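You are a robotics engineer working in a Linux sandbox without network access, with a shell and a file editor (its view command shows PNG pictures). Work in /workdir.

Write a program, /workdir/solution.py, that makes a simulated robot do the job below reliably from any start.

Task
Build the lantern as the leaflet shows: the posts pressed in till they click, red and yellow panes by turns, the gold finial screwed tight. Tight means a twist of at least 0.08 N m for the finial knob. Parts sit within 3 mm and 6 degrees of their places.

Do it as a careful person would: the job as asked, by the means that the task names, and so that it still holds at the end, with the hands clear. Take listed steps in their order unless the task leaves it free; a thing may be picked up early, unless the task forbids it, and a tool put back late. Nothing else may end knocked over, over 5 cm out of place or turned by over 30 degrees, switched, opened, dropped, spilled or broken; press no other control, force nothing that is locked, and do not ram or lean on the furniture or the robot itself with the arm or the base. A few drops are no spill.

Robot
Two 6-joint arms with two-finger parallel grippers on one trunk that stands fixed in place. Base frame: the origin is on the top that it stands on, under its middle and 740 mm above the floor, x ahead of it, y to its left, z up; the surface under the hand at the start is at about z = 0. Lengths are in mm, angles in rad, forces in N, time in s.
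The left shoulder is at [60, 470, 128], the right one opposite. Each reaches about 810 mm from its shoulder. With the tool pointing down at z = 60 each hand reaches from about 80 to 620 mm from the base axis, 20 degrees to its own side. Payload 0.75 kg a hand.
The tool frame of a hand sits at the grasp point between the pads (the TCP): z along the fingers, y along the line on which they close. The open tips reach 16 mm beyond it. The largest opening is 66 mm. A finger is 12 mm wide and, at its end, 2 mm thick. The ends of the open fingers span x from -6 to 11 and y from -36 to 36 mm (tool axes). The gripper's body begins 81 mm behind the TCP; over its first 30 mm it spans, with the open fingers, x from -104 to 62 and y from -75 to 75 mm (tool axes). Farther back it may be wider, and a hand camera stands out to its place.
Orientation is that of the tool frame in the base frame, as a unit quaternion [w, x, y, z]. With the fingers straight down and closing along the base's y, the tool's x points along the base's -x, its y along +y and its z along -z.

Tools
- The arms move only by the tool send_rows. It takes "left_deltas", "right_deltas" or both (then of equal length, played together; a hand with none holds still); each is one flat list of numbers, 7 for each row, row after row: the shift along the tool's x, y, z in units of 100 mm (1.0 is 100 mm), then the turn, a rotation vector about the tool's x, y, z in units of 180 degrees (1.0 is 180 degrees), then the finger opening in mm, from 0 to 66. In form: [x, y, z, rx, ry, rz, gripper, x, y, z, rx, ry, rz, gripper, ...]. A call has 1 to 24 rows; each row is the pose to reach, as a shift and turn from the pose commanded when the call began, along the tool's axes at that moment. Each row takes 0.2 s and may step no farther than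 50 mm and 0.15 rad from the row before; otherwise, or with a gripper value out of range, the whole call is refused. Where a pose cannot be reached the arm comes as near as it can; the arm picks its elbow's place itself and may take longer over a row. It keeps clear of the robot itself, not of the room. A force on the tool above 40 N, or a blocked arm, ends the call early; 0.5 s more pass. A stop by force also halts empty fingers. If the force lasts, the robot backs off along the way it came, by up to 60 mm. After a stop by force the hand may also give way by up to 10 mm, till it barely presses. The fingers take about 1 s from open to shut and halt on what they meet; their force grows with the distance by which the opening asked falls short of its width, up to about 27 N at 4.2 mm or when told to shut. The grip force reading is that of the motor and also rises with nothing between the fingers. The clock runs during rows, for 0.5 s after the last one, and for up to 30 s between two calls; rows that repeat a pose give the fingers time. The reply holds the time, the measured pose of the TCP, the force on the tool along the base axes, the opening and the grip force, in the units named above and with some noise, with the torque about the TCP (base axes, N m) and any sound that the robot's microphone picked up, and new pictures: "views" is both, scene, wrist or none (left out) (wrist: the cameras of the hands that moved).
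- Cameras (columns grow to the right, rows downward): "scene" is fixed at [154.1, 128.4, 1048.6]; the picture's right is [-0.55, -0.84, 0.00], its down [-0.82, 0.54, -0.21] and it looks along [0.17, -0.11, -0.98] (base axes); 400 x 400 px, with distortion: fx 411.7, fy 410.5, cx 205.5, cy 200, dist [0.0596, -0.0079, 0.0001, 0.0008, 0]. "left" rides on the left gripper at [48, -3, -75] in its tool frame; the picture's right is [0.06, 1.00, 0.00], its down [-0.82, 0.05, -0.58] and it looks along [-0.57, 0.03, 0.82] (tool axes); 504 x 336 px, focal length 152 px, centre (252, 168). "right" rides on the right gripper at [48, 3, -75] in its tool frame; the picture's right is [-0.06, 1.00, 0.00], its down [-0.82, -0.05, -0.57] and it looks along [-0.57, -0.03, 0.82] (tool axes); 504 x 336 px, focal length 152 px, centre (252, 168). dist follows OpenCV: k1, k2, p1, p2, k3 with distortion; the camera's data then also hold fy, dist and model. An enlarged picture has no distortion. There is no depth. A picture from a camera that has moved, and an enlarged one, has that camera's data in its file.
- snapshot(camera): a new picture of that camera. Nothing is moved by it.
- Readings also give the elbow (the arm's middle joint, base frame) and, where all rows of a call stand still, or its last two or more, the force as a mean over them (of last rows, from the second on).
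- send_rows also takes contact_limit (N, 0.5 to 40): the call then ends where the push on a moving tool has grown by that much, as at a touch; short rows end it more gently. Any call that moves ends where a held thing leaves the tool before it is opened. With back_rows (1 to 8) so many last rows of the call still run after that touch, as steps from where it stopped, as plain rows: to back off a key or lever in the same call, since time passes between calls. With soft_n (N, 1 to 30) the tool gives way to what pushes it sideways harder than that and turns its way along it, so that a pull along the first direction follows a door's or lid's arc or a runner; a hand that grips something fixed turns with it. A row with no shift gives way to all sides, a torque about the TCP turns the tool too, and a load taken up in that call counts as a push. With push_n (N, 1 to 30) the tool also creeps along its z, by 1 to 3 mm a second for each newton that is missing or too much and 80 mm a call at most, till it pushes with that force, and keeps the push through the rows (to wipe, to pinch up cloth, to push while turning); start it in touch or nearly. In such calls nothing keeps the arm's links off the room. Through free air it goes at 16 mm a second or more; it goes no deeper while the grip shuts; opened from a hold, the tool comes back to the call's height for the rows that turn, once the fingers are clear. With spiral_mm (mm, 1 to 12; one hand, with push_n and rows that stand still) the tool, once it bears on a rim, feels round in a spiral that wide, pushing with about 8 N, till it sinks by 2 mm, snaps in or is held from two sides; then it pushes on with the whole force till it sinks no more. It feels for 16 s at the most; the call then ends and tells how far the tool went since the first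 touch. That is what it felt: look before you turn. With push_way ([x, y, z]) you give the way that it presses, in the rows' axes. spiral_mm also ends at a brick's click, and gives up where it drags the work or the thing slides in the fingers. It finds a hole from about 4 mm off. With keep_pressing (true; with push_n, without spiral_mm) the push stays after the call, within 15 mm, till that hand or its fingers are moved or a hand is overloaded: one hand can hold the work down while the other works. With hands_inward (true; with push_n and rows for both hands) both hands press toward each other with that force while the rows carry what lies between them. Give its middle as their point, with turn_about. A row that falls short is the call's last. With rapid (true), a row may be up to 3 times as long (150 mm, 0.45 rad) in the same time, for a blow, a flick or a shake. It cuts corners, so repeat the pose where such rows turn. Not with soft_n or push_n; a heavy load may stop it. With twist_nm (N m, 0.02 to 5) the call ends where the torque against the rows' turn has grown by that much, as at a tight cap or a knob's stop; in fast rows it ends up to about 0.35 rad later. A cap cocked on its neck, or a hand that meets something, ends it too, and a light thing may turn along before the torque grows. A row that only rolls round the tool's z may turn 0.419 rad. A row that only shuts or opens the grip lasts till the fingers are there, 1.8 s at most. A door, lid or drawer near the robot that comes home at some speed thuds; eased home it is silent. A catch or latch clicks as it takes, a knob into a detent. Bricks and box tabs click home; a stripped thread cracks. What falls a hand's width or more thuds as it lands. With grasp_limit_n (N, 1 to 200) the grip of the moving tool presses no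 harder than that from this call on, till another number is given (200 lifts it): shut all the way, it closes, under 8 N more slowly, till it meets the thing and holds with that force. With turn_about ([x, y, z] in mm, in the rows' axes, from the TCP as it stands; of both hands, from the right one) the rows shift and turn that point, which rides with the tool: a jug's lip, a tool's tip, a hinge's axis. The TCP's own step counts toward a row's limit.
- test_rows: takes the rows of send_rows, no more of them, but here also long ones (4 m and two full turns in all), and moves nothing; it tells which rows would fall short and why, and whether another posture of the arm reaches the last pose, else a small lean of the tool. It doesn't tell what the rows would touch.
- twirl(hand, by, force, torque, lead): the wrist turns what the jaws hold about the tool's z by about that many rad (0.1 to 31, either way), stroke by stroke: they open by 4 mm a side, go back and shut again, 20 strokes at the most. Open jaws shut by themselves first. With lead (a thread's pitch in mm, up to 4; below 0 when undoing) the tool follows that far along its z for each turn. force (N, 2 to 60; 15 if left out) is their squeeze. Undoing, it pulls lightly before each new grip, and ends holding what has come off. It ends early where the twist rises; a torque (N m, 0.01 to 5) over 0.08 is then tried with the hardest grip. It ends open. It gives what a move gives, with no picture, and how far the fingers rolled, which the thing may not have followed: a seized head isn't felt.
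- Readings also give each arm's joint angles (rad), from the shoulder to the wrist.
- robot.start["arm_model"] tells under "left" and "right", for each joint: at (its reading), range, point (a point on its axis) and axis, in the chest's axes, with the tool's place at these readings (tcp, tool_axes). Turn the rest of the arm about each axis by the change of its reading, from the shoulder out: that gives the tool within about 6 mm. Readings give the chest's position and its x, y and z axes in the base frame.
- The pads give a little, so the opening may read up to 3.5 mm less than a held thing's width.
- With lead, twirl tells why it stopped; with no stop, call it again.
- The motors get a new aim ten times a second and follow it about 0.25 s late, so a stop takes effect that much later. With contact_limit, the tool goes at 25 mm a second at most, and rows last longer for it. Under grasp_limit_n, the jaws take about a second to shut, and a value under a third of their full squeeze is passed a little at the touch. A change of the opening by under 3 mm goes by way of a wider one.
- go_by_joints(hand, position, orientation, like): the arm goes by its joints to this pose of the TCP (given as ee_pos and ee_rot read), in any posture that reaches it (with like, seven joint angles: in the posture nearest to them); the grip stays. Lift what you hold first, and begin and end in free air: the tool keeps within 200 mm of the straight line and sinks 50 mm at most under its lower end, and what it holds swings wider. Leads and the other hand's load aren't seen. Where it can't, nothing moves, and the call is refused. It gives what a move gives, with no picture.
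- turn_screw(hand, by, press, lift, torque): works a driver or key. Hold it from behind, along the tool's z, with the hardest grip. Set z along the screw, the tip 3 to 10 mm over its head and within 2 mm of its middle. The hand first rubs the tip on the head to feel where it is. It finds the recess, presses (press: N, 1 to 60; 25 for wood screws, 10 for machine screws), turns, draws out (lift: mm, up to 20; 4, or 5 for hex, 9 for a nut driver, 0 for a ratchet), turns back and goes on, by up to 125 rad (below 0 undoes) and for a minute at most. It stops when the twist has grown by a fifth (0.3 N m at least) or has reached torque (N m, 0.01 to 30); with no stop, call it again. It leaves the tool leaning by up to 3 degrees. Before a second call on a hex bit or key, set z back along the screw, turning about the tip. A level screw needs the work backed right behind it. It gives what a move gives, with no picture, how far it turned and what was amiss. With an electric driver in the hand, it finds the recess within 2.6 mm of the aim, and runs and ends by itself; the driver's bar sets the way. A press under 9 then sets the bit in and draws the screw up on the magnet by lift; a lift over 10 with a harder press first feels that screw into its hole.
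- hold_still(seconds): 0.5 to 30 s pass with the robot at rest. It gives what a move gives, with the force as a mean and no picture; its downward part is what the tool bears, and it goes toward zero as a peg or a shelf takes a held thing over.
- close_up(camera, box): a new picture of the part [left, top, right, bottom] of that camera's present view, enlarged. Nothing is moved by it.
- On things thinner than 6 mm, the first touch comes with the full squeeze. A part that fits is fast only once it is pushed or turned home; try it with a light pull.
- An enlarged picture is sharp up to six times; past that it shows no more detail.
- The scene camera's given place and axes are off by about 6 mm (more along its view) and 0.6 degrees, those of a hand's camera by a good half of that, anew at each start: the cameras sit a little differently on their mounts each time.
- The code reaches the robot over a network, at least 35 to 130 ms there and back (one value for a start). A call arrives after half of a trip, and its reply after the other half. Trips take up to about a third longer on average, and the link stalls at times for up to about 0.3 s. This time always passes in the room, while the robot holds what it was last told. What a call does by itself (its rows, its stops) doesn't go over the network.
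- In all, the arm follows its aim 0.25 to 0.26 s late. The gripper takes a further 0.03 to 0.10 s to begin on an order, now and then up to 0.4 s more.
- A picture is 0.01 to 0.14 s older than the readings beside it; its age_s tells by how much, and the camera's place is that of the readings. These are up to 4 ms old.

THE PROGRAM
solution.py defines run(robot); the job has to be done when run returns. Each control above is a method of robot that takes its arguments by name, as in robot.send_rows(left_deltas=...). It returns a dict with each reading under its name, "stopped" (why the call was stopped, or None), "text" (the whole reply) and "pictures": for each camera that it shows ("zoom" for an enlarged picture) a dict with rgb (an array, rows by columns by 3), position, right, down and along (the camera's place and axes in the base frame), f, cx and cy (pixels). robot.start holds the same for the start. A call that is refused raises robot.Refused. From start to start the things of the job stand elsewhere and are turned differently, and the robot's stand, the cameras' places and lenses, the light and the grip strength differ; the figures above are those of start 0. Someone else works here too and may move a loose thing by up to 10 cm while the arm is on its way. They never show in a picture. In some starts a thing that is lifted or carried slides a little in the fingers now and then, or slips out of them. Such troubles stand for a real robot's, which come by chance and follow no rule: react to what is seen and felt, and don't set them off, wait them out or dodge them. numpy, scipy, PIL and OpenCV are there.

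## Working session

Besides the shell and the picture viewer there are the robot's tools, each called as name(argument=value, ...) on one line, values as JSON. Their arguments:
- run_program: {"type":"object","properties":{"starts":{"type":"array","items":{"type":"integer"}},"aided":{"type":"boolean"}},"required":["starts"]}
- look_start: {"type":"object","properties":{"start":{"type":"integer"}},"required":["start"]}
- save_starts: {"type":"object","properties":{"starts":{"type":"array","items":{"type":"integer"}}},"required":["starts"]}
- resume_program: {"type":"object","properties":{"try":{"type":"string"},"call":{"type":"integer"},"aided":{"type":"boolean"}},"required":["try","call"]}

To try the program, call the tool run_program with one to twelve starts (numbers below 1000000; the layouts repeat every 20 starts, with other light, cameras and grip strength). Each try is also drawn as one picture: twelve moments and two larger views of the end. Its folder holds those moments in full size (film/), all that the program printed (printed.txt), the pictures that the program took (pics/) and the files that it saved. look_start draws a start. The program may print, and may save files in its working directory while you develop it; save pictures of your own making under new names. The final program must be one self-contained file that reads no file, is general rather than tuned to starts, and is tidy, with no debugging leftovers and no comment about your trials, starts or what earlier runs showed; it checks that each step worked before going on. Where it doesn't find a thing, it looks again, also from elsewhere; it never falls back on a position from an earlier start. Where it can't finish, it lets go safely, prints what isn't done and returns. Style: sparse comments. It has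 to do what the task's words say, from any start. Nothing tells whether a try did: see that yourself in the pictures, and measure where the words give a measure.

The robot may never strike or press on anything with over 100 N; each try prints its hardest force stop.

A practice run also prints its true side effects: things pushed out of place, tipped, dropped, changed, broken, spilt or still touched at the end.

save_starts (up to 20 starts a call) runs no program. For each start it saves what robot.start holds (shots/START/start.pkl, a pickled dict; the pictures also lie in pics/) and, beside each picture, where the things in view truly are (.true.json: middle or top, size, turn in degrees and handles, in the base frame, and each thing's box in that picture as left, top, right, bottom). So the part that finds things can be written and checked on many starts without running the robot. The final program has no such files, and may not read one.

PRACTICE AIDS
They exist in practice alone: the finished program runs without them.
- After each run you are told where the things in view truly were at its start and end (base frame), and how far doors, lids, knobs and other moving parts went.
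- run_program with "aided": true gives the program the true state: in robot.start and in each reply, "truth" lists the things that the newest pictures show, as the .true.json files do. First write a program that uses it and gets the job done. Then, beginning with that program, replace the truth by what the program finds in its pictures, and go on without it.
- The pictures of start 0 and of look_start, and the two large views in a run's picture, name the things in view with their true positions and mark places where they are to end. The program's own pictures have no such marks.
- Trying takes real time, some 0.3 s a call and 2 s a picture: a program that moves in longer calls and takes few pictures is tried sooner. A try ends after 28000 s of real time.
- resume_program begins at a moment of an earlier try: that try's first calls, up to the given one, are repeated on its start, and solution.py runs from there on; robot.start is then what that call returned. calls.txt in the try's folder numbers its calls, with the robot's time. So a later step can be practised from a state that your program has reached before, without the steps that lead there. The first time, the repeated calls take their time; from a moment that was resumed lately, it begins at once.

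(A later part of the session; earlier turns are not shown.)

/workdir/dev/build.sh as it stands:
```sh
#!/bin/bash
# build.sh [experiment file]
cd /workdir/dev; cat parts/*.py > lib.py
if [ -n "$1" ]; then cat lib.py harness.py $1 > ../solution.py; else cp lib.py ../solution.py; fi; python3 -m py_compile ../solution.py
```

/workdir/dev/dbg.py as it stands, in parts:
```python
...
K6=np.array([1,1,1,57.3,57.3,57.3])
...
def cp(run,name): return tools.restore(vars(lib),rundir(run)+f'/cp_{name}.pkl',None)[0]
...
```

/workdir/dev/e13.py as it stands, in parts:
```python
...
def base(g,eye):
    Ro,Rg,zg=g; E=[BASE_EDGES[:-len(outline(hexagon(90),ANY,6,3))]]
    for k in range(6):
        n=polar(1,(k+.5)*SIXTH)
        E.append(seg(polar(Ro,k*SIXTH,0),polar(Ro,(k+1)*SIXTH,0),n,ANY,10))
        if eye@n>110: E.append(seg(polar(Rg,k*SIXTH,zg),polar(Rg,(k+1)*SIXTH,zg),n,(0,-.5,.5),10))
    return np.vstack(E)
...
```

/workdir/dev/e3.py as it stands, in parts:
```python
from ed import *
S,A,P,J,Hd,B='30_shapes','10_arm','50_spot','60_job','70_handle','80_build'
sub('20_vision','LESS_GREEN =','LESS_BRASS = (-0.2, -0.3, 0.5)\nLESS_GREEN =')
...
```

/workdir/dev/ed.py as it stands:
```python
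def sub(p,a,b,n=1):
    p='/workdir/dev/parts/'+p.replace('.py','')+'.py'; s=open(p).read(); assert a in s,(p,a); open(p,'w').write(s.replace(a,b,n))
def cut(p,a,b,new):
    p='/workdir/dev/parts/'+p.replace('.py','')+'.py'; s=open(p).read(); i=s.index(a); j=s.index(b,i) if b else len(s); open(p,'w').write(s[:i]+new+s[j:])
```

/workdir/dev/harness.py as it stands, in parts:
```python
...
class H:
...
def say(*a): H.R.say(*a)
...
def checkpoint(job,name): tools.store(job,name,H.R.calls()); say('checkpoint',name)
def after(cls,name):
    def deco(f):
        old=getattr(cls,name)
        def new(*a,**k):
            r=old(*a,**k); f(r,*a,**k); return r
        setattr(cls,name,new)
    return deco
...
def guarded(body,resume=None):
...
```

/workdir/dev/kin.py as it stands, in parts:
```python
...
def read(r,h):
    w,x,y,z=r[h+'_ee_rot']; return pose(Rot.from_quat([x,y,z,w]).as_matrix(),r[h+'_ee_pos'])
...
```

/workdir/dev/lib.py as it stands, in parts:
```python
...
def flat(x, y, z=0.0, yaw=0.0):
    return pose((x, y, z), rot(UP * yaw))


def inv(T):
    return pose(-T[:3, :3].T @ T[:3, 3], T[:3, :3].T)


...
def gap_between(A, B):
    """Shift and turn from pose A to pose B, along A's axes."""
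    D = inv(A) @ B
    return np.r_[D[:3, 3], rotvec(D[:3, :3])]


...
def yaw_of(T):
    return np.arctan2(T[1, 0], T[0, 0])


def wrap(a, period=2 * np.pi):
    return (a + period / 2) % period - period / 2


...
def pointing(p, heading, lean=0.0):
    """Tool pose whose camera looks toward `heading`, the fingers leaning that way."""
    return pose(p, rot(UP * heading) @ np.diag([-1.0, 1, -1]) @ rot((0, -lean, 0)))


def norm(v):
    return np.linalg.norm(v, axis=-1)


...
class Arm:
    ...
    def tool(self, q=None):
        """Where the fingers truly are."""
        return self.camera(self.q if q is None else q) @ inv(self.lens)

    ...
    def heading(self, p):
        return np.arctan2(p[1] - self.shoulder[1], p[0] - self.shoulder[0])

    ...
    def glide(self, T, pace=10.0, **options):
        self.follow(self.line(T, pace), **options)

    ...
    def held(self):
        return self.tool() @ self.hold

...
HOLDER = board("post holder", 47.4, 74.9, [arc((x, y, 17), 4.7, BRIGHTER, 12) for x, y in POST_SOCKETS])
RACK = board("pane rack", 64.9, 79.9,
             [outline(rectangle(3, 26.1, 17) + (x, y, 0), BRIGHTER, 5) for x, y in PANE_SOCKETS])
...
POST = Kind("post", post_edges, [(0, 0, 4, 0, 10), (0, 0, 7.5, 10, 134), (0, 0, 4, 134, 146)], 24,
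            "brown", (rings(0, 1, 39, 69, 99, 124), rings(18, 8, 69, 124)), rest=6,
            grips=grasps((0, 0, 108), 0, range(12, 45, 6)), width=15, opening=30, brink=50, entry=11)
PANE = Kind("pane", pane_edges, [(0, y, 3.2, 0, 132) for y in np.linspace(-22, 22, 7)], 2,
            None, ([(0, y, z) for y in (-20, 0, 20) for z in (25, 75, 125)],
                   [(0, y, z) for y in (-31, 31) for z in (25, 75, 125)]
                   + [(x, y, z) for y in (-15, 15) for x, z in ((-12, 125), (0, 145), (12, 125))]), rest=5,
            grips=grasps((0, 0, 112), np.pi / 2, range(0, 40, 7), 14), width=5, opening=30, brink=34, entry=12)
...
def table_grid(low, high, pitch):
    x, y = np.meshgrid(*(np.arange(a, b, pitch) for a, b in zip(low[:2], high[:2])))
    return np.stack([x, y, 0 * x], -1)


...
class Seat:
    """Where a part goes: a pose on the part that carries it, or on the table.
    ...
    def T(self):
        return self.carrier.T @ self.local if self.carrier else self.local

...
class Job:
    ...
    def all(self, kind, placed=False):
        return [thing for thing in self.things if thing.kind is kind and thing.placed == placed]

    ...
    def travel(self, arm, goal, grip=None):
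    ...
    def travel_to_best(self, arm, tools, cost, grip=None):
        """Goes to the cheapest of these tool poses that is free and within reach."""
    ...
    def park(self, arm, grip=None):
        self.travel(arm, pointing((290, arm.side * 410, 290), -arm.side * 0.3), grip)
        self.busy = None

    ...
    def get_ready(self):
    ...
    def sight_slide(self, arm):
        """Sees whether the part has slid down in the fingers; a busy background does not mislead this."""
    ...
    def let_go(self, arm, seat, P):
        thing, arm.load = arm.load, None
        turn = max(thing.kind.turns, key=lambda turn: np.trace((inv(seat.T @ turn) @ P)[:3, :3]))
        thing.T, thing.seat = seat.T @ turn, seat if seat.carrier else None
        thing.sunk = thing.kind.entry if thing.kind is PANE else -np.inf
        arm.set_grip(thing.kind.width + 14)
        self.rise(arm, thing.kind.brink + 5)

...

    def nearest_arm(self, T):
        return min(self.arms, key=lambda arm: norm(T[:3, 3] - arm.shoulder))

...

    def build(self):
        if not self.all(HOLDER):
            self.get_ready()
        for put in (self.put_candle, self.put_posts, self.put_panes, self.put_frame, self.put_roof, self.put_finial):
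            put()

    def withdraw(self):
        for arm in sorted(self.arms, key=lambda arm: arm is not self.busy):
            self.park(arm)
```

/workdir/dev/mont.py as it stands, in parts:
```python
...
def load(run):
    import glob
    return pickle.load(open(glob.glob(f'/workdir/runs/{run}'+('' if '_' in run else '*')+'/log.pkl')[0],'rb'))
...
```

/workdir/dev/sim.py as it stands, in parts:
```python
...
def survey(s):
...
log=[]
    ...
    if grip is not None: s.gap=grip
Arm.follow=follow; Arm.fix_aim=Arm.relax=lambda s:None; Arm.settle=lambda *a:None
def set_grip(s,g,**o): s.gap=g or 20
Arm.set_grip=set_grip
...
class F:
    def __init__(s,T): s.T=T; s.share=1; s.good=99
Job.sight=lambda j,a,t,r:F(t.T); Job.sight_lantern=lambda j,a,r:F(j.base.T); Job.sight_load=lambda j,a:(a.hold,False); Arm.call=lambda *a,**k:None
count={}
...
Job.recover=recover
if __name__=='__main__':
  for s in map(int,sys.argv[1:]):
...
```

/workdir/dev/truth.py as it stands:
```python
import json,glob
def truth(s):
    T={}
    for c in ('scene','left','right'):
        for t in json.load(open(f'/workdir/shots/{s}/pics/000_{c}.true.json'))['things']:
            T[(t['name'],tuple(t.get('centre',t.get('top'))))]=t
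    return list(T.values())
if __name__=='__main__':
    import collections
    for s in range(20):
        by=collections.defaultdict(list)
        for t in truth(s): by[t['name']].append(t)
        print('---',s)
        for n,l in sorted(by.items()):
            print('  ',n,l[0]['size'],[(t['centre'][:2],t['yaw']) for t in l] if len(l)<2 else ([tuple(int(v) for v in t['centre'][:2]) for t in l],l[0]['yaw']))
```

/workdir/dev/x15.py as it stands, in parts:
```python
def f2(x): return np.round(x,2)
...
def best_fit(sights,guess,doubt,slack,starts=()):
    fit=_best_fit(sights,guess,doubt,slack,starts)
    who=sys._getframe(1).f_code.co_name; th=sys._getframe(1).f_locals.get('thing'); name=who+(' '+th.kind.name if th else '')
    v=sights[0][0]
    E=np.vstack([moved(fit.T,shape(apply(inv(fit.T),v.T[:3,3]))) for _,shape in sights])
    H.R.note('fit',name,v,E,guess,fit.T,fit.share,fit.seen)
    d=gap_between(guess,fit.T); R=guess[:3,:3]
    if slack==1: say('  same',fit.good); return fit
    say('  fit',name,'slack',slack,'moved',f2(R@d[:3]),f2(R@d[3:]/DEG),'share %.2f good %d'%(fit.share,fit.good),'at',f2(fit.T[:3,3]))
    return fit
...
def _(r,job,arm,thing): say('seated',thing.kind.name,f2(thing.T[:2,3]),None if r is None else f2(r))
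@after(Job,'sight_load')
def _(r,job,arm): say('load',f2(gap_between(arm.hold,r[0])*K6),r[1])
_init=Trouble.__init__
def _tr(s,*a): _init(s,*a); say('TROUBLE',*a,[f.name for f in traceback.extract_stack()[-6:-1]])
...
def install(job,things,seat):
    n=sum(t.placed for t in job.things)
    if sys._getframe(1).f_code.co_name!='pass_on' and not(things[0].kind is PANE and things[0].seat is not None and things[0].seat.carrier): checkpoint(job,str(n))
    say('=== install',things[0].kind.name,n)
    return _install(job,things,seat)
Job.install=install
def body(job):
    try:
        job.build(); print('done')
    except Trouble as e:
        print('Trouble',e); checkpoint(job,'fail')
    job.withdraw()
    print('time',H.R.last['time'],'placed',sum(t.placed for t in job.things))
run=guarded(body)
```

View /workdir/dev/a.png

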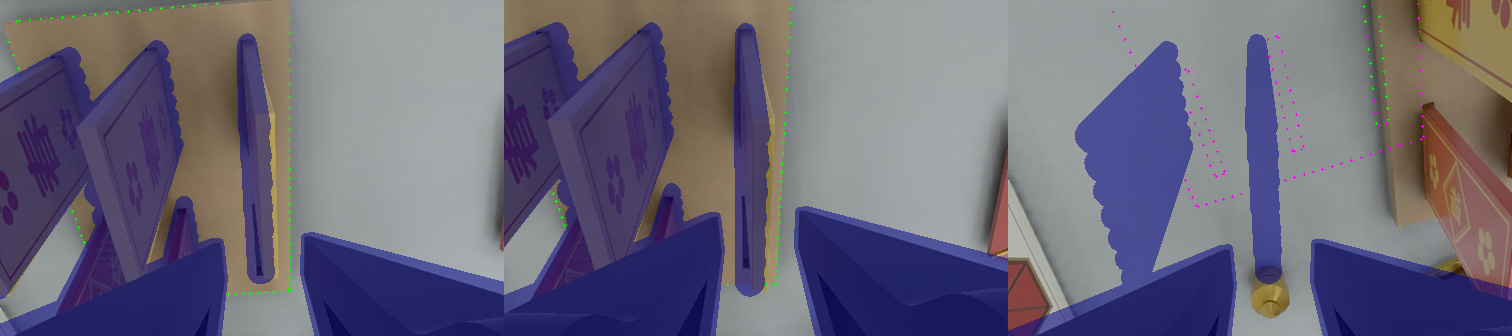

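```bash
cd /workdir/dev; cat > e4.py <<'E'
from ed import *
S,A,P,J,Hd,B='30_shapes','10_arm','50_spot','60_job','70_handle','80_build'
cut(B,'    def build(self):',None,'''    def build(self):
        """Does all that is still to be done."""
        if not self.all(HOLDER):
            self.get_ready()
        for put in (self.put_candle, self.put_posts, self.put_panes, self.put_frame, self.put_roof, self.put_finial):
            put()

    def withdraw(self):
        """Empties the hands and takes them away."""
        for arm in sorted(self.arms, key=lambda arm: arm is not self.busy):
            for act in (self.set_down, self.park):
                try:
                    act(arm)
                except Trouble as trouble:
                    print(trouble)

    def not_done(self):
        if not self.all(HOLDER):
            return "everything"
        parts = [thing.kind.name for thing in self.things if thing.kind.grips and not thing.placed]
        return ", ".join(parts + ["tightening the finial"])


def run(robot):
    job = Job(robot)
    for _ in range(3):
        try:
            job.build()
            print("The lantern is built.")
            return
        except Trouble as trouble:
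            print(f"Trouble: {trouble}.")
        finally:
            job.withdraw()
    print(f"Not done: {job.not_done()}.")
''')
sub(Hd,'''    def nearest_arm(''','''    def set_down(self, arm):
        """Stands the load, if there is one, on bare table."""
        if not arm.load:
            return
        here, solids = arm.held(), self.solids(arm.load)[1:]
        spots = table_grid(here[:3, 3] - 350, here[:3, 3] + 350, 25).reshape(-1, 3)
        bare = (norm(spots[:, None, :2] - solids[:, :2]) - solids[:, 2]).min(1)
        spots = spots[(bare > 45 + norm(arm.load.kind.balls[:, :2]).max()) & (spots[:, 0] > 100) & (abs(spots[:, 1]) < 420)]
        tools = np.array([flat(x, y, 40, yaw_of(here) + wrap(arm.heading((x, y)) - arm.heading(here[:3, 3])))
                          @ inv(arm.hold) for x, y, _ in spots])
        self.travel_to_best(arm, tools, norm(spots - here[:3, 3]) / 100)
        self.sight_slide(arm)
        seat = Seat(None, flat(*arm.held()[:2, 3], 0, yaw_of(arm.held())))
        arm.glide(seat.T @ inv(arm.hold), 5, contact_limit=20)
        self.let_go(arm, seat, seat.T)

    def nearest_arm(''')
sub(J,'''        self.travel(arm, pointing((290, arm.side * 410, 290), -arm.side * 0.3), grip)
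''','''        T = pointing((290, arm.side * 410, 290), -arm.side * 0.3)
        if norm((arm.tool() - T)[:3, 3]) > 15:
            self.travel(arm, T, grip)
''')
E
python3 e4.py; python3 - <<'E'
s=open('x15.py').read()
s=s.replace("    if slack==1: say('  same',fit.good); return fit\n","")
s=s.replace("name=who+(' '+th.kind.name if th else '')","who='slide' if who=='<genexpr>' else who; name=who+(' '+th.kind.name if th else '')")
s=s.replace("""@after(Job,'sight_load')
def _(r,job,arm): say('load',f2(gap_between(arm.hold,r[0])*K6),r[1])
""","""def _wrap(name):
    old=getattr(Job,name)
    def new(job,arm):
        h=arm.hold; old(job,arm); say(name,f2(gap_between(h,arm.hold)*K6))
    setattr(Job,name,new)
_wrap('sight_load'); _wrap('sight_slide')
@after(Job,'has_risen')
def _(r,job,arm,t):
    if r: say('RISEN',t.kind.name)
@after(Job,'steady')
def _(r,job,p): say('steadied')
""")
s=s[:s.index('def body(job)')]+'''def body(job):
    for k in range(2):
        try:
            job.build(); print('done'); break
        except Trouble as e:
            print('Trouble',e); checkpoint(job,'fail%d'%k)
        finally: job.withdraw()
    print('time',H.R.last['time'],'placed',sum(t.placed for t in job.things))
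run=guarded(body)
'''
s=s.replace("things[0].seat is not None and things[0].seat.carrier)","things[0].carrier is job.base)")
open('x15.py','w').write(s)
s=open('sim.py').read()
s=s.replace("Job.sight_load=lambda j,a:(a.hold,False);","Job.sight_load=Job.sight_slide=lambda j,a:None;").replace("s.good=99","s.good=s.seen=99").replace("Arm.settle=lambda *a:None","Arm.settle=lambda *a,**k:None").replace("def set_grip(s,g,**o): s.gap=g or 20","def set_grip(s,*g,**o): s.gap=g[-1] or 20")
s=s[:s.index("if __name__")]+'''def load(s):
    import os
    if s in(5,6,7,8,9): return survey(s)
    job=cp(f'028_start{s}' if os.path.exists(f'../runs/028_start{s}') else f'025_start{s}','0')
    c=job.clutter; ix=((c[:,0]+50)/16).round().astype(int); iy=((c[:,1]+580)/16).round().astype(int); g=np.zeros((71,53)); g[iy,ix]=1
    c[:,4]=np.minimum(np.where(c[:,4]>240,305,c[:,4]),70+1.8*16*maximum_filter1d(np.cumsum(g,1),7,axis=0)[iy,ix])
    for kind,sk in((PANE,RACK),(POST,HOLDER)):
        for t in job.all(kind): t.seat=Seat(job.all(sk)[0],inv(job.all(sk)[0].T)@t.T)
    return job
if __name__=='__main__':
  for s in map(int,sys.argv[1:]):
    t0=time.time(); job=load(s); t1=time.time(); log.clear()
    try: job.build(); job.withdraw()
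    except Exception as e: log.append(repr(e)); log.append(traceback.format_exc()[-400:])
    print(s,job.base.T[:2,3].round(),'%.0fs'%(time.time()-t1),' '.join(log).replace(':pos','').replace(':pan','p'),flush=True)
'''
open('sim.py','w').write(s)
E
./build.sh x15.py; nproc; for s in "0 1 2 3 4" "5 6 7 8 9" "10 12 13 14" "15 16 17 18 19"; do OMP_NUM_THREADS=1 python3 sim.py $s > /tmp/sim_${s%% *}.txt 2>&1 & done; wait; cat /tmp/sim_{0,5,10,15}.txt
```

```text
2
0 [280. -72.] 36s R:can14 L36 L30 L24 L18 L12 L12 Rp7 Lp14 Rp7 SLOW2 Rp7 SLOW3 Rp7 Rp7 Rp7 L:fra14 R:roo7 R:fin14
1 [280. -73.] 30s L:can7 L36 L36 L24 L18 L12 L12 Rp7 Lp14 Rp7 Rp7 SLOW2 Rp7 Rp7 Rp7 L:fra21 R:roo7 R:fin21
2 [297. -24.] 30s R:can7 L24 L24 L12 L12 L12 L12 Rp7 Lp14 Rp14 Rp7 Rp7 Rp7 Rp14 SLOW3 L:fra0 R:roo14 L:fin28
3 [284. -18.] 20s L:can0 L24 L24 L12 L12 L12 L12 Rp7 Lp14 Rp14 Rp7 Rp7 Rp7 Rp14 L:fra7 R:roo14 R:fin21
4 [297. -69.] 15s L:can21 L36 L36 L24 L18 L12 L12 Rp7 Lp14 Rp7 Rp7 Rp7 Rp7 Rp7 L:fra21 R:roo0 L:fin35
5 [295. -73.] 29s R:can7 L36 L36 L24 L24 L24 L30 Rp7 Lp21 Rp7 Rp7 Rp7 Rp7 Rp7 R:fra14 R:roo7 R:fin21
6 [293. -73.] 29s R:can7 L36 L36 L24 L24 L12 L12 Rp7 Lp14 Rp7 Rp7 Rp7 Rp7 Rp7 L:fra21 R:roo7 L:fin35
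7 [292. -23.] 14s R:can21 L24 L24 L12 L12 L12 L12 Rp7 Lp14 Rp14 Rp7 Rp7 Rp7 Rp14 L:fra7 R:roo7 L:fin28
8 [284. -23.] 16s L:can7 L24 L24 L12 L12 L12 L12 Rp7 Lp14 Rp14 SLOW3 Rp7 Rp7 Rp7 Rp14 L:fra7 R:roo14 L:fin28
9 [285. -72.] 12s R:can7 L36 L30 L24 L18 L12 L12 Rp7 Lp14 Rp7 Rp7 Rp7 Rp7 Rp7 L:fra14 R:roo7 R:fin14
10 [291. -71.] 35s L:can14 L36 L36 L24 L18 L12 L12 Rp7 Lp14 Rp7 SLOW2 Rp7 Rp7 Rp7 Rp7 L:fra21 R:roo7 R:fin28
12 [284. -69.] 29s R:can21 L36 L30 L24 L18 L12 L24 Rp7 Lp14 Rp7 Rp7 Rp7 Rp7 Rp7 L:fra14 R:roo7 R:fin7
13 [283. -22.] 0s R:can28 TAKE!no room for the left hand ValueError()  "/workdir/dev/lib.py", line 1616, in install
    arm = self.fetch(things, seat)
  File "/workdir/dev/lib.py", line 1477, in fetch
    if self.take(arm, thing, grip):
       ~~~~~~~~~^^^^^^^^^^^^^^^^^^
  File "/workdir/dev/sim.py", line 57, in take
    except Trouble as e: log.append('TAKE!'+str(e)); raise ValueError
                                                     ^^^^^^^^^^^^^^^^
ValueError

14 [294. -22.] 28s R:can21 L24 L24 L12 L12 L12 L12 Rp7 Lp14 Rp14 Rp7 Rp7 Rp14 Rp14 SLOW3 L:fra7 R:roo14 R:fin21
15 [278. -66.] 14s R:can35 L36 L30 L24 L18 L12 L12 Rp7 TAKE!no room for the left hand ValueError()  "/workdir/dev/lib.py", line 1616, in install
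    arm = self.fetch(things, seat)
  File "/workdir/dev/lib.py", line 1477, in fetch
    if self.take(arm, thing, grip):
       ~~~~~~~~~^^^^^^^^^^^^^^^^^^
  File "/workdir/dev/sim.py", line 57, in take
    except Trouble as e: log.append('TAKE!'+str(e)); raise ValueError
                                                     ^^^^^^^^^^^^^^^^
ValueError

16 [270. -60.] 14s R:can7 L30 L30 L18 L18 L12 L12 Rp7 TAKE!no room for the left hand ValueError()  "/workdir/dev/lib.py", line 1616, in install
    arm = self.fetch(things, seat)
  File "/workdir/dev/lib.py", line 1477, in fetch
    if self.take(arm, thing, grip):
       ~~~~~~~~~^^^^^^^^^^^^^^^^^^
  File "/workdir/dev/sim.py", line 57, in take
    except Trouble as e: log.append('TAKE!'+str(e)); raise ValueError
                                                     ^^^^^^^^^^^^^^^^
ValueError

17 [296. -74.] 28s R:can14 L36 L36 L24 L24 L12 L18 Rp7 Lp21 Rp7 SLOW3 Rp7 Rp7 Rp7 Rp7 L:fra21 R:roo0 R:fin14
18 [287. -71.] 31s R:can14 R30 L36 L24 L18 L24 L30 Rp7 SLOW3 Lp14 Rp7 Rp7 SLOW3 Rp7 Rp7 Rp7 L:fra21 R:roo7 R:fin7
19 [286. -71.] 23s R:can21 R36 L36 L24 L24 L30 L36 Rp7 Lp14 Rp7 Rp7 Rp7 Rp7 Rp7 L:fra21 R:roo7 L:fin35
```

```bash
cd /workdir/dev; ls; wc -l parts/*; cat build.sh
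```

```text
__pycache__
a.png
b10.py
b11.py
b12.py
b13.py
b8.py
b9.py
basepos.py
build.sh
d005.pkl
dbg.py
e1.py
e10.py
e11.py
e12.py
e13.py
e14.py
e15.py
e16.py
e2.py
e3.py
e4.py
e5.py
e6.py
e7.py
e8.py
e9.py
ed.py
harness.py
kin.py
lib.py
logger.py
mont.py
parts
parts_028
parts_old1
parts_old2
q1.py
q2.py
q3.py
q4.py
q5.py
q6.py
q7.py
q8.py
q9.py
roofT.pkl
scenes0.png
scenes1.png
sim.py
t1.py
t10.py
t2.py
t3.py
t4.py
t5.py
t6.py
t7.py
t8.py
t9.py
tools.py
truth.py
v1.py
vis0.py
x1.py
x10.py
x11.py
x12.py
x13.py
x14.py
x15.py
x16.py
x2.py
x3.py
x4.py
x5.py
x6.py
x7.py
x8.py
x9.py
xc.py
   92 parts/00_head.py
  300 parts/10_arm.py
  203 parts/20_vision.py
  219 parts/30_shapes.py
  109 parts/40_room.py
  124 parts/50_spot.py
  247 parts/60_job.py
  365 parts/70_handle.py
  170 parts/80_build.py
 1829 total
#!/bin/bash
# build.sh [experiment file]
cd /workdir/dev; cat parts/*.py > lib.py
if [ -n "$1" ]; then cat lib.py harness.py $1 > ../solution.py; else cp lib.py ../solution.py; fi; python3 -m py_compile ../solution.py
```

```bash
cd /workdir/dev; cat parts/00_head.py parts/10_arm.py
```

```text
"""Builds the New Year lantern: candle, posts, panes, frame, roof, finial.

Lengths are in mm, angles in rad, poses are 4 x 4 matrices in the base frame.
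"""
import copy

import cv2
import numpy as np
from scipy.ndimage import binary_opening, gaussian_filter1d, maximum_filter1d
from scipy.optimize import least_squares
from scipy.sparse.csgraph import dijkstra
from scipy.spatial.transform import Rotation

DEG = np.pi / 180
SIXTH = np.pi / 3
UP = np.array([0.0, 0.0, 1.0])


class Trouble(Exception):
    """A step did not work out."""


# ---------------------------------------------------------------- poses

def rot(v):
    return cv2.Rodrigues(np.array(v, float))[0]


def rotvec(R):
    return Rotation.from_matrix(R).as_rotvec()


def pose(p=(0, 0, 0), R=None):
    T = np.eye(4)
    T[:3, 3] = p
    if R is not None:
        T[:3, :3] = R
    return T


def flat(x, y, z=0.0, yaw=0.0):
    return pose((x, y, z), rot(UP * yaw))


def inv(T):
    return pose(-T[:3, :3].T @ T[:3, 3], T[:3, :3].T)


def step(x):
    return pose(x[:3], rot(x[3:]))


def gap_between(A, B):
    """Shift and turn from pose A to pose B, along A's axes."""
    D = inv(A) @ B
    return np.r_[D[:3, 3], rotvec(D[:3, :3])]


def carried(T):
    """The matrix that gives a small shift and turn of frame T as one of its parent frame."""
    R = T[:3, :3]
    return np.block([[R, np.cross(T[:3, 3], R.T).T], [np.zeros((3, 3)), R]])


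def apply(T, P):
    return np.asarray(P, float) @ T[:3, :3].T + T[:3, 3]


def raised(T, dz):
    return pose(UP * dz) @ T


def yaw_of(T):
    return np.arctan2(T[1, 0], T[0, 0])


def wrap(a, period=2 * np.pi):
    return (a + period / 2) % period - period / 2


def polar(r, a, z=0.0):
    return np.array([r * np.cos(a), r * np.sin(a), z])


def pointing(p, heading, lean=0.0):
    """Tool pose whose camera looks toward `heading`, the fingers leaning that way."""
    return pose(p, rot(UP * heading) @ np.diag([-1.0, 1, -1]) @ rot((0, -lean, 0)))


def norm(v):
    return np.linalg.norm(v, axis=-1)


# ---------------------------------------------------------------- arms

JOINTS = [0, 1, 3, 4, 5, 6]
STIFFNESS = np.array([43, 265, 227, 78, 37, 10.4])
FRICTION = np.array([2.2, 5.6, 8.3, 2.7, 2.7, 2.0]) * 1e-3
MASSES = np.array([0.56, 0.69, 0.02, 0.05])
FULL_OPEN = 66.0
PADS = np.array([3.0, 0.0, 10.0])
FINGER = np.array([(8.2, 0, 18), (-1.7, 0, 18), (-1.7, 2, 18), (8.2, 2, 18),
                   (26, 6, -60), (-30, 6, -60), (-30, 36, -60), (26, 36, -60)])


class Arm:
    """One arm: its kinematics as read, its calibration, and a servo for its soft joints."""

    def __init__(self, robot, hand):
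        self.robot, self.hand = robot, hand
        start = robot.start
        model = start["arm_model"][hand]
        chest = np.array(start[hand + "_ee_pos"]) - model["tcp"]
        self.at = np.array(model["at"])[JOINTS]
        self.limits = np.array(model["range"])[JOINTS] + (0.08, -0.08)
        self.limits[2, 0] = 0.25
        self.points = np.array(model["point"])[JOINTS] + chest
        self.axes = np.array(model["axis"])[JOINTS]
        self.axes /= norm(self.axes)[:, None]
        self.cross = np.array([np.cross(np.eye(3), a) for a in self.axes])
        self.home = pose(model["tcp"] + chest,
                         Rotation.from_matrix(np.array(model["tool_axes"]).T).as_matrix())
        self.shoulder = self.points[1]
        self.side = np.sign(self.shoulder[1])
        self.lens_data = start["pictures"][hand]
        self.mount = inv(self.home) @ camera_pose(self.lens_data)
        self.lens = self.mount.copy()
        self.error = np.zeros(15)
        self.grip = FULL_OPEN
        self.load, self.hold = None, np.eye(4)
        self.table = None
        self.heard = ""
        self.take_in(start)
        self.lose_aim()

    def links(self, q):
        """Each link's displacement from the model's posture; q may be a stack."""
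        turn = (q - self.at)[..., None, None]
        R = np.eye(3) + np.sin(turn) * self.cross + (1 - np.cos(turn)) * (self.cross @ self.cross)
        T = np.zeros(R.shape[:-2] + (4, 4))
        T[..., :3, :3] = R
        T[..., :3, 3] = self.points - (R @ self.points[..., None])[..., 0]
        T[..., 3, 3] = 1
        for i in range(1, 6):
            T[..., i, :, :] = T[..., i - 1, :, :] @ T[..., i, :, :]
        return T

    def read_pose(self, q):
        return self.links(q)[..., 5, :, :] @ self.home

    def camera(self, q, error=None):
        e = self.error if error is None else error
        return pose(e[12:]) @ self.read_pose(q + e[:6]) @ self.mount @ step(e[6:12])

    def tool(self, q=None):
        """Where the fingers truly are."""
        return self.camera(self.q if q is None else q) @ inv(self.lens)

    def screws(self, q):
        T = self.links(q)
        points = (T[:, :3, :3] @ self.points[..., None])[..., 0] + T[:, :3, 3]
        return points, (T[:, :3, :3] @ self.axes[..., None])[..., 0]

    def jacobian(self, q, point):
        points, axes = self.screws(q)
        return np.c_[np.cross(axes, point - points), axes].T

    def solve(self, forward, T, q):
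        for _ in range(25):
            F = forward(q)
            miss = np.r_[T[:3, 3] - F[:3, 3], 200 * rotvec(T[:3, :3] @ F[:3, :3].T)]
            if norm(miss) < 0.01:
                return q
            J = self.jacobian(q, F[:3, 3]) * np.repeat([1, 200], 3)[:, None]
            dq = np.linalg.solve(J.T @ J + np.eye(6), J.T @ miss)
            q = q + dq * min(1, 0.6 / abs(dq).max())
            q[2] = max(q[2], 0.04)
        return None

    def heading(self, p):
        return np.arctan2(p[1] - self.shoulder[1], p[0] - self.shoulder[0])

    def reach(self, T, near=None):
        """Joint angles that put the fingers at T, or None."""
        wrist = apply(T, (0, 0, -norm(self.points[4] - self.home[:3, 3])))
        span = norm(self.points[2] - self.shoulder) + norm(self.points[4] - self.points[2])
        if norm(wrist - self.shoulder) > span + 10:
            return None
        if near is None:
            heading = self.heading(wrist)
            roll = wrap(np.arctan2(-T[0, 1], T[1, 1]) - heading) * self.side
            near = np.array([-heading * self.side, 0.4, 1.1, 0, 1.4, roll])
        q = self.solve(self.tool, T, near)
        if q is None or (q < self.limits[:, 0]).any() or (q > self.limits[:, 1]).any():
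            return None
        return q

    def weight_levers(self, q):
        points, axes = self.screws(q)
        hand = apply(self.read_pose(q), [(0, 0, 0), (-100, 0, 0)])
        lever = [np.cross(axes, c - points)[:, 2] * (np.arange(6) <= last)
                 for c, last in zip((points[2], points[4], *hand), (1, 3, 5, 5))]
        return np.array(lever).T * 9.81e-3

    def sag(self, q):
        """How far the joints' aims lie from q when they just carry the arm."""
        return self.weight_levers(q) @ MASSES / STIFFNESS + (0, -0.0018, 0, 0, 0.001, 0)

    def band(self, q):
        """How far an aim may lead a joint before friction lets it go."""
        return FRICTION + (0, 0.48 * abs(self.sag(q)[1]), 0, 0, 0, 0)

    def take_in(self, reply):
        self.q = np.array(reply[self.hand + "_joint angles"])[JOINTS]
        self.gap = reply[self.hand + "_finger_gap"]
        self.sharpen(np.zeros(3), reply[self.hand + "_ee_pos"])
        self.heard += str(reply.get("heard", ""))

    def sharpen(self, point, read):
        """Refines the rounded joint angles by the read place of a point of the tool."""
        place = apply(self.read_pose(self.q), point)
        J = self.jacobian(self.q, place)[:3]
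        self.q = self.q + J.T @ np.linalg.solve(J @ J.T + 4e4 * np.eye(3), read - place)

    def call(self, tool, **arguments):
        try:
            reply = getattr(self.robot, tool)(**arguments)
        except self.robot.Refused as refusal:
            raise Trouble(f"{tool} refused: {refusal}")
        self.take_in(reply)
        return reply

    def lose_aim(self):
        self.aim = self.read_pose(self.q + self.sag(self.q))

    def fix_aim(self):
        """Gives an absolute aim, from which the relative rows are then counted."""
        x, y, z, w = Rotation.from_matrix(self.aim[:3, :3]).as_quat()
        self.call("go_by_joints", hand=self.hand, position=self.aim[:3, 3].tolist(),
                  orientation=[w, x, y, z], like=np.insert(self.q, 2, 0).tolist())

    def send(self, aims, grip=None, **options):
        """Sends joint aims as rows; raises Trouble if the robot stops."""
        self.grip = self.grip if grip is None else grip
        todo = list(self.read_pose(np.array(aims)))
        while todo:
            rows, last = [], self.aim
            while todo and len(rows) < 24:
                d = gap_between(last, todo[0])
                n = int(max(norm(d[:3]) / 48, norm(d[3:]) / 0.145)) + 1
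                last = last @ step(d / n) if n > 1 else todo.pop(0)
                d = gap_between(self.aim, last)
                rows.append([*d[:3] / 100, *d[3:] / np.pi, self.grip])
            reply = self.call("send_rows", **{self.hand + "_deltas": np.ravel(rows).tolist()}, **options)
            self.aim = last
            if reply["stopped"] or "out of reach" in reply["text"]:
                self.lose_aim()
            if reply["stopped"]:
                raise Trouble(f"{self.hand} arm stopped: {reply['stopped']}")

    def follow(self, path, grip=None, **options):
        """Runs through the joint path, leading each joint by its sag and friction."""
        moves = np.diff([self.q, *path], axis=0)
        ways = np.sign(moves) * (abs(moves) > 1e-4)
        ways[:, abs(moves).sum(0) < 4e-4] = 0
        aims = [q + self.sag(q) + self.band(q) * way
                for q, way in zip([self.q, *path], [0.85 * ways[0], *ways])]
        self.send(aims + [aims[-1]] * 2 + [path[-1] + self.sag(path[-1])], grip, **options)

    def give(self, q, point, force):
        """How far the joints' aims must lead q for this point of the tool to exert the force."""
        J = self.jacobian(q, apply(self.tool(q), point))[:3]
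        return J.T @ force / 1000 / STIFFNESS

    def press(self, T, point, force, rows=4):
        """Moves to T and then bears straight down with this force, in N, at the point."""
        path = self.line(T, 3)
        q = path[-1]
        lead = self.sag(q) + self.band(q) * (0, 1, 0, 0, 0, 0)
        load = self.give(q, point, -UP * force)
        self.send([p + lead for p in path] + [q + lead + load * min(k / rows, 1) for k in range(1, rows + 3)])

    def relax(self):
        self.send([self.q + self.sag(self.q)])

    def settle(self, q, point, within, tries=6, across=None):
        """Nudges the lighter joints till this point of the tool is where q puts it, seen from above."""
        goal = apply(self.tool(q), point)
        lead, rest = np.zeros(6), self.q
        for _ in range(tries):
            miss = (goal - apply(self.tool(), point))[:2]
            if across is not None:
                miss = across * (across @ miss)
            if norm(miss) < within:
                break
            J = self.jacobian(self.q, goal)[:2][:, [0, 4]]
            dq = np.zeros(6)
            dq[[0, 4]] = np.linalg.solve(J, miss)
            dq[[0, 4]] *= abs(dq[[0, 4]]) * norm(J.T) > 0.5 * within
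            target = np.where([1, 0, 0, 0, 1, 0], self.q + dq, rest)
            self.send([target + self.sag(q) + lead + 0.8 * self.band(q) * np.sign(dq)])
            lead += 0.6 * (target - self.q) * (dq != 0)

    def strain(self, tools):
        """How awkward each of these tool poses is for the arm."""
        wrist = tools[..., :3, 3] - 200 * tools[..., :3, 2] - self.shoulder
        heading = np.arctan2(wrist[..., 1], wrist[..., 0])
        roll = wrap(np.arctan2(-tools[..., 0, 1], tools[..., 1, 1]) - heading)
        aside = tools[..., 1, 2] * np.cos(heading) - tools[..., 0, 2] * np.sin(heading)
        cost = (np.maximum(norm(wrist) - 555, 0) / 25) ** 2 + 0.25 * roll ** 2 + 3 * aside ** 2
        return np.where((norm(wrist) < 599) & (abs(roll) < 2.7), cost, np.inf)

    def spaced(self, corners, pace):
        """Rows along a joint path with these corners, easing in and out of each leg."""
        path = []
        for a, b in zip(corners, corners[1:]):
            probes = self.read_pose(np.linspace(a, b, 5))[:, :3, 3]
            n = int(max(norm(np.diff(probes, axis=0)).sum() / pace, abs(b - a).max() / 0.11)) + 1
            rates = np.minimum(np.minimum(np.arange(1, n + 3), np.arange(n + 2, 0, -1)), 2.5)
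            path += [a + (b - a) * s for s in np.cumsum(rates) / rates.sum()]
        return path

    def line(self, T, pace):
        """Joint path on the straight line from here to T."""
        here, q, path = self.tool(), self.q, []
        d = gap_between(here, T)
        n = int(max(norm(d[:3]) / pace, norm(d[3:]) * 150 / pace)) + 1
        for k in range(1, n + 1):
            q = self.solve(self.tool, here @ step(d * k / n), q)
            if q is None:
                raise Trouble(f"out of the {self.hand} arm's reach")
            path.append(q)
        return path

    def glide(self, T, pace=10.0, **options):
        self.follow(self.line(T, pace), **options)

    def set_grip(self, *grips, **options):
        self.grip = grips[-1]
        rows = [value for grip in grips for value in (0, 0, 0, 0, 0, 0, grip)]
        self.call("send_rows", **{self.hand + "_deltas": rows}, **options)

    def roll(self, by, pace=0.4, **options):
        """Turns the wrist alone; gives whether it was stopped, and the twist that it bears."""
        n = int(abs(by) / pace) + 1
        rows = [[0, 0, 0, 0, 0, by * min(k / n, 1) / np.pi, self.grip] for k in range(1, n + 3)]
        reply = self.call("send_rows", **{self.hand + "_deltas": np.ravel(rows).tolist()}, **options)
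        self.aim = self.aim @ flat(0, 0, 0, by)
        if reply["stopped"]:
            self.lose_aim()
        return bool(reply["stopped"]), -self.tool()[:3, 2] @ reply[self.hand + "_torque"]

    def grips(self, kind):
        return max(kind.width - 4.5, kind.width / 2) < self.gap < kind.width + 2

    def held(self):
        return self.tool() @ self.hold

    def look(self, points=None):
        """A view, enlarged so that it just takes in these points."""
        if points is None:
            picture = self.robot.snapshot(camera=self.hand)["pictures"][self.hand]
        else:
            picture = self.robot.close_up(camera=self.hand, box=self.box_around(points))["pictures"]["zoom"]
        self.sharpen(self.mount[:3, 3], picture["position"])
        view = View(picture, self.camera(self.q))
        view.q, view.tool, view.table = self.q, self.tool(), self.table
        for side in (1, -1):
            view.cover(apply(view.tool, (FINGER + (0, self.gap / 2, 0)) * (1, side, 1)))
        view.cover(apply(view.tool, rectangle(10, 75, -62) - (10, 0, 0)))
        if self.load:
            self.load.T = self.held()
        return view

    def box_around(self, points):
        whole = self.lens_data
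        X = apply(inv(self.camera(self.q)), points)
        X = X[X[:, 2] > 10]
        size = np.array(whole["rgb"].shape[1::-1])
        low, high = np.zeros(2), size
        if len(X):
            uv = np.clip((whole["cx"], whole["cy"]) + whole["f"] * X[:, :2] / X[:, 2:], 0, size)
            low, high = uv.min(0), uv.max(0)
        span = size * np.clip(np.ceil(((high - low) / size).max() * 168), 28, 160) / 168
        corner = np.clip((low + high - span) / 2, 0, size - span).round()
        return [int(round(v)) for v in (*corner, *(corner + span))]


def camera_pose(picture):
    R = np.array([picture["right"], picture["down"], picture["along"]]).T
    return pose(picture["position"], Rotation.from_matrix(R).as_matrix())
```

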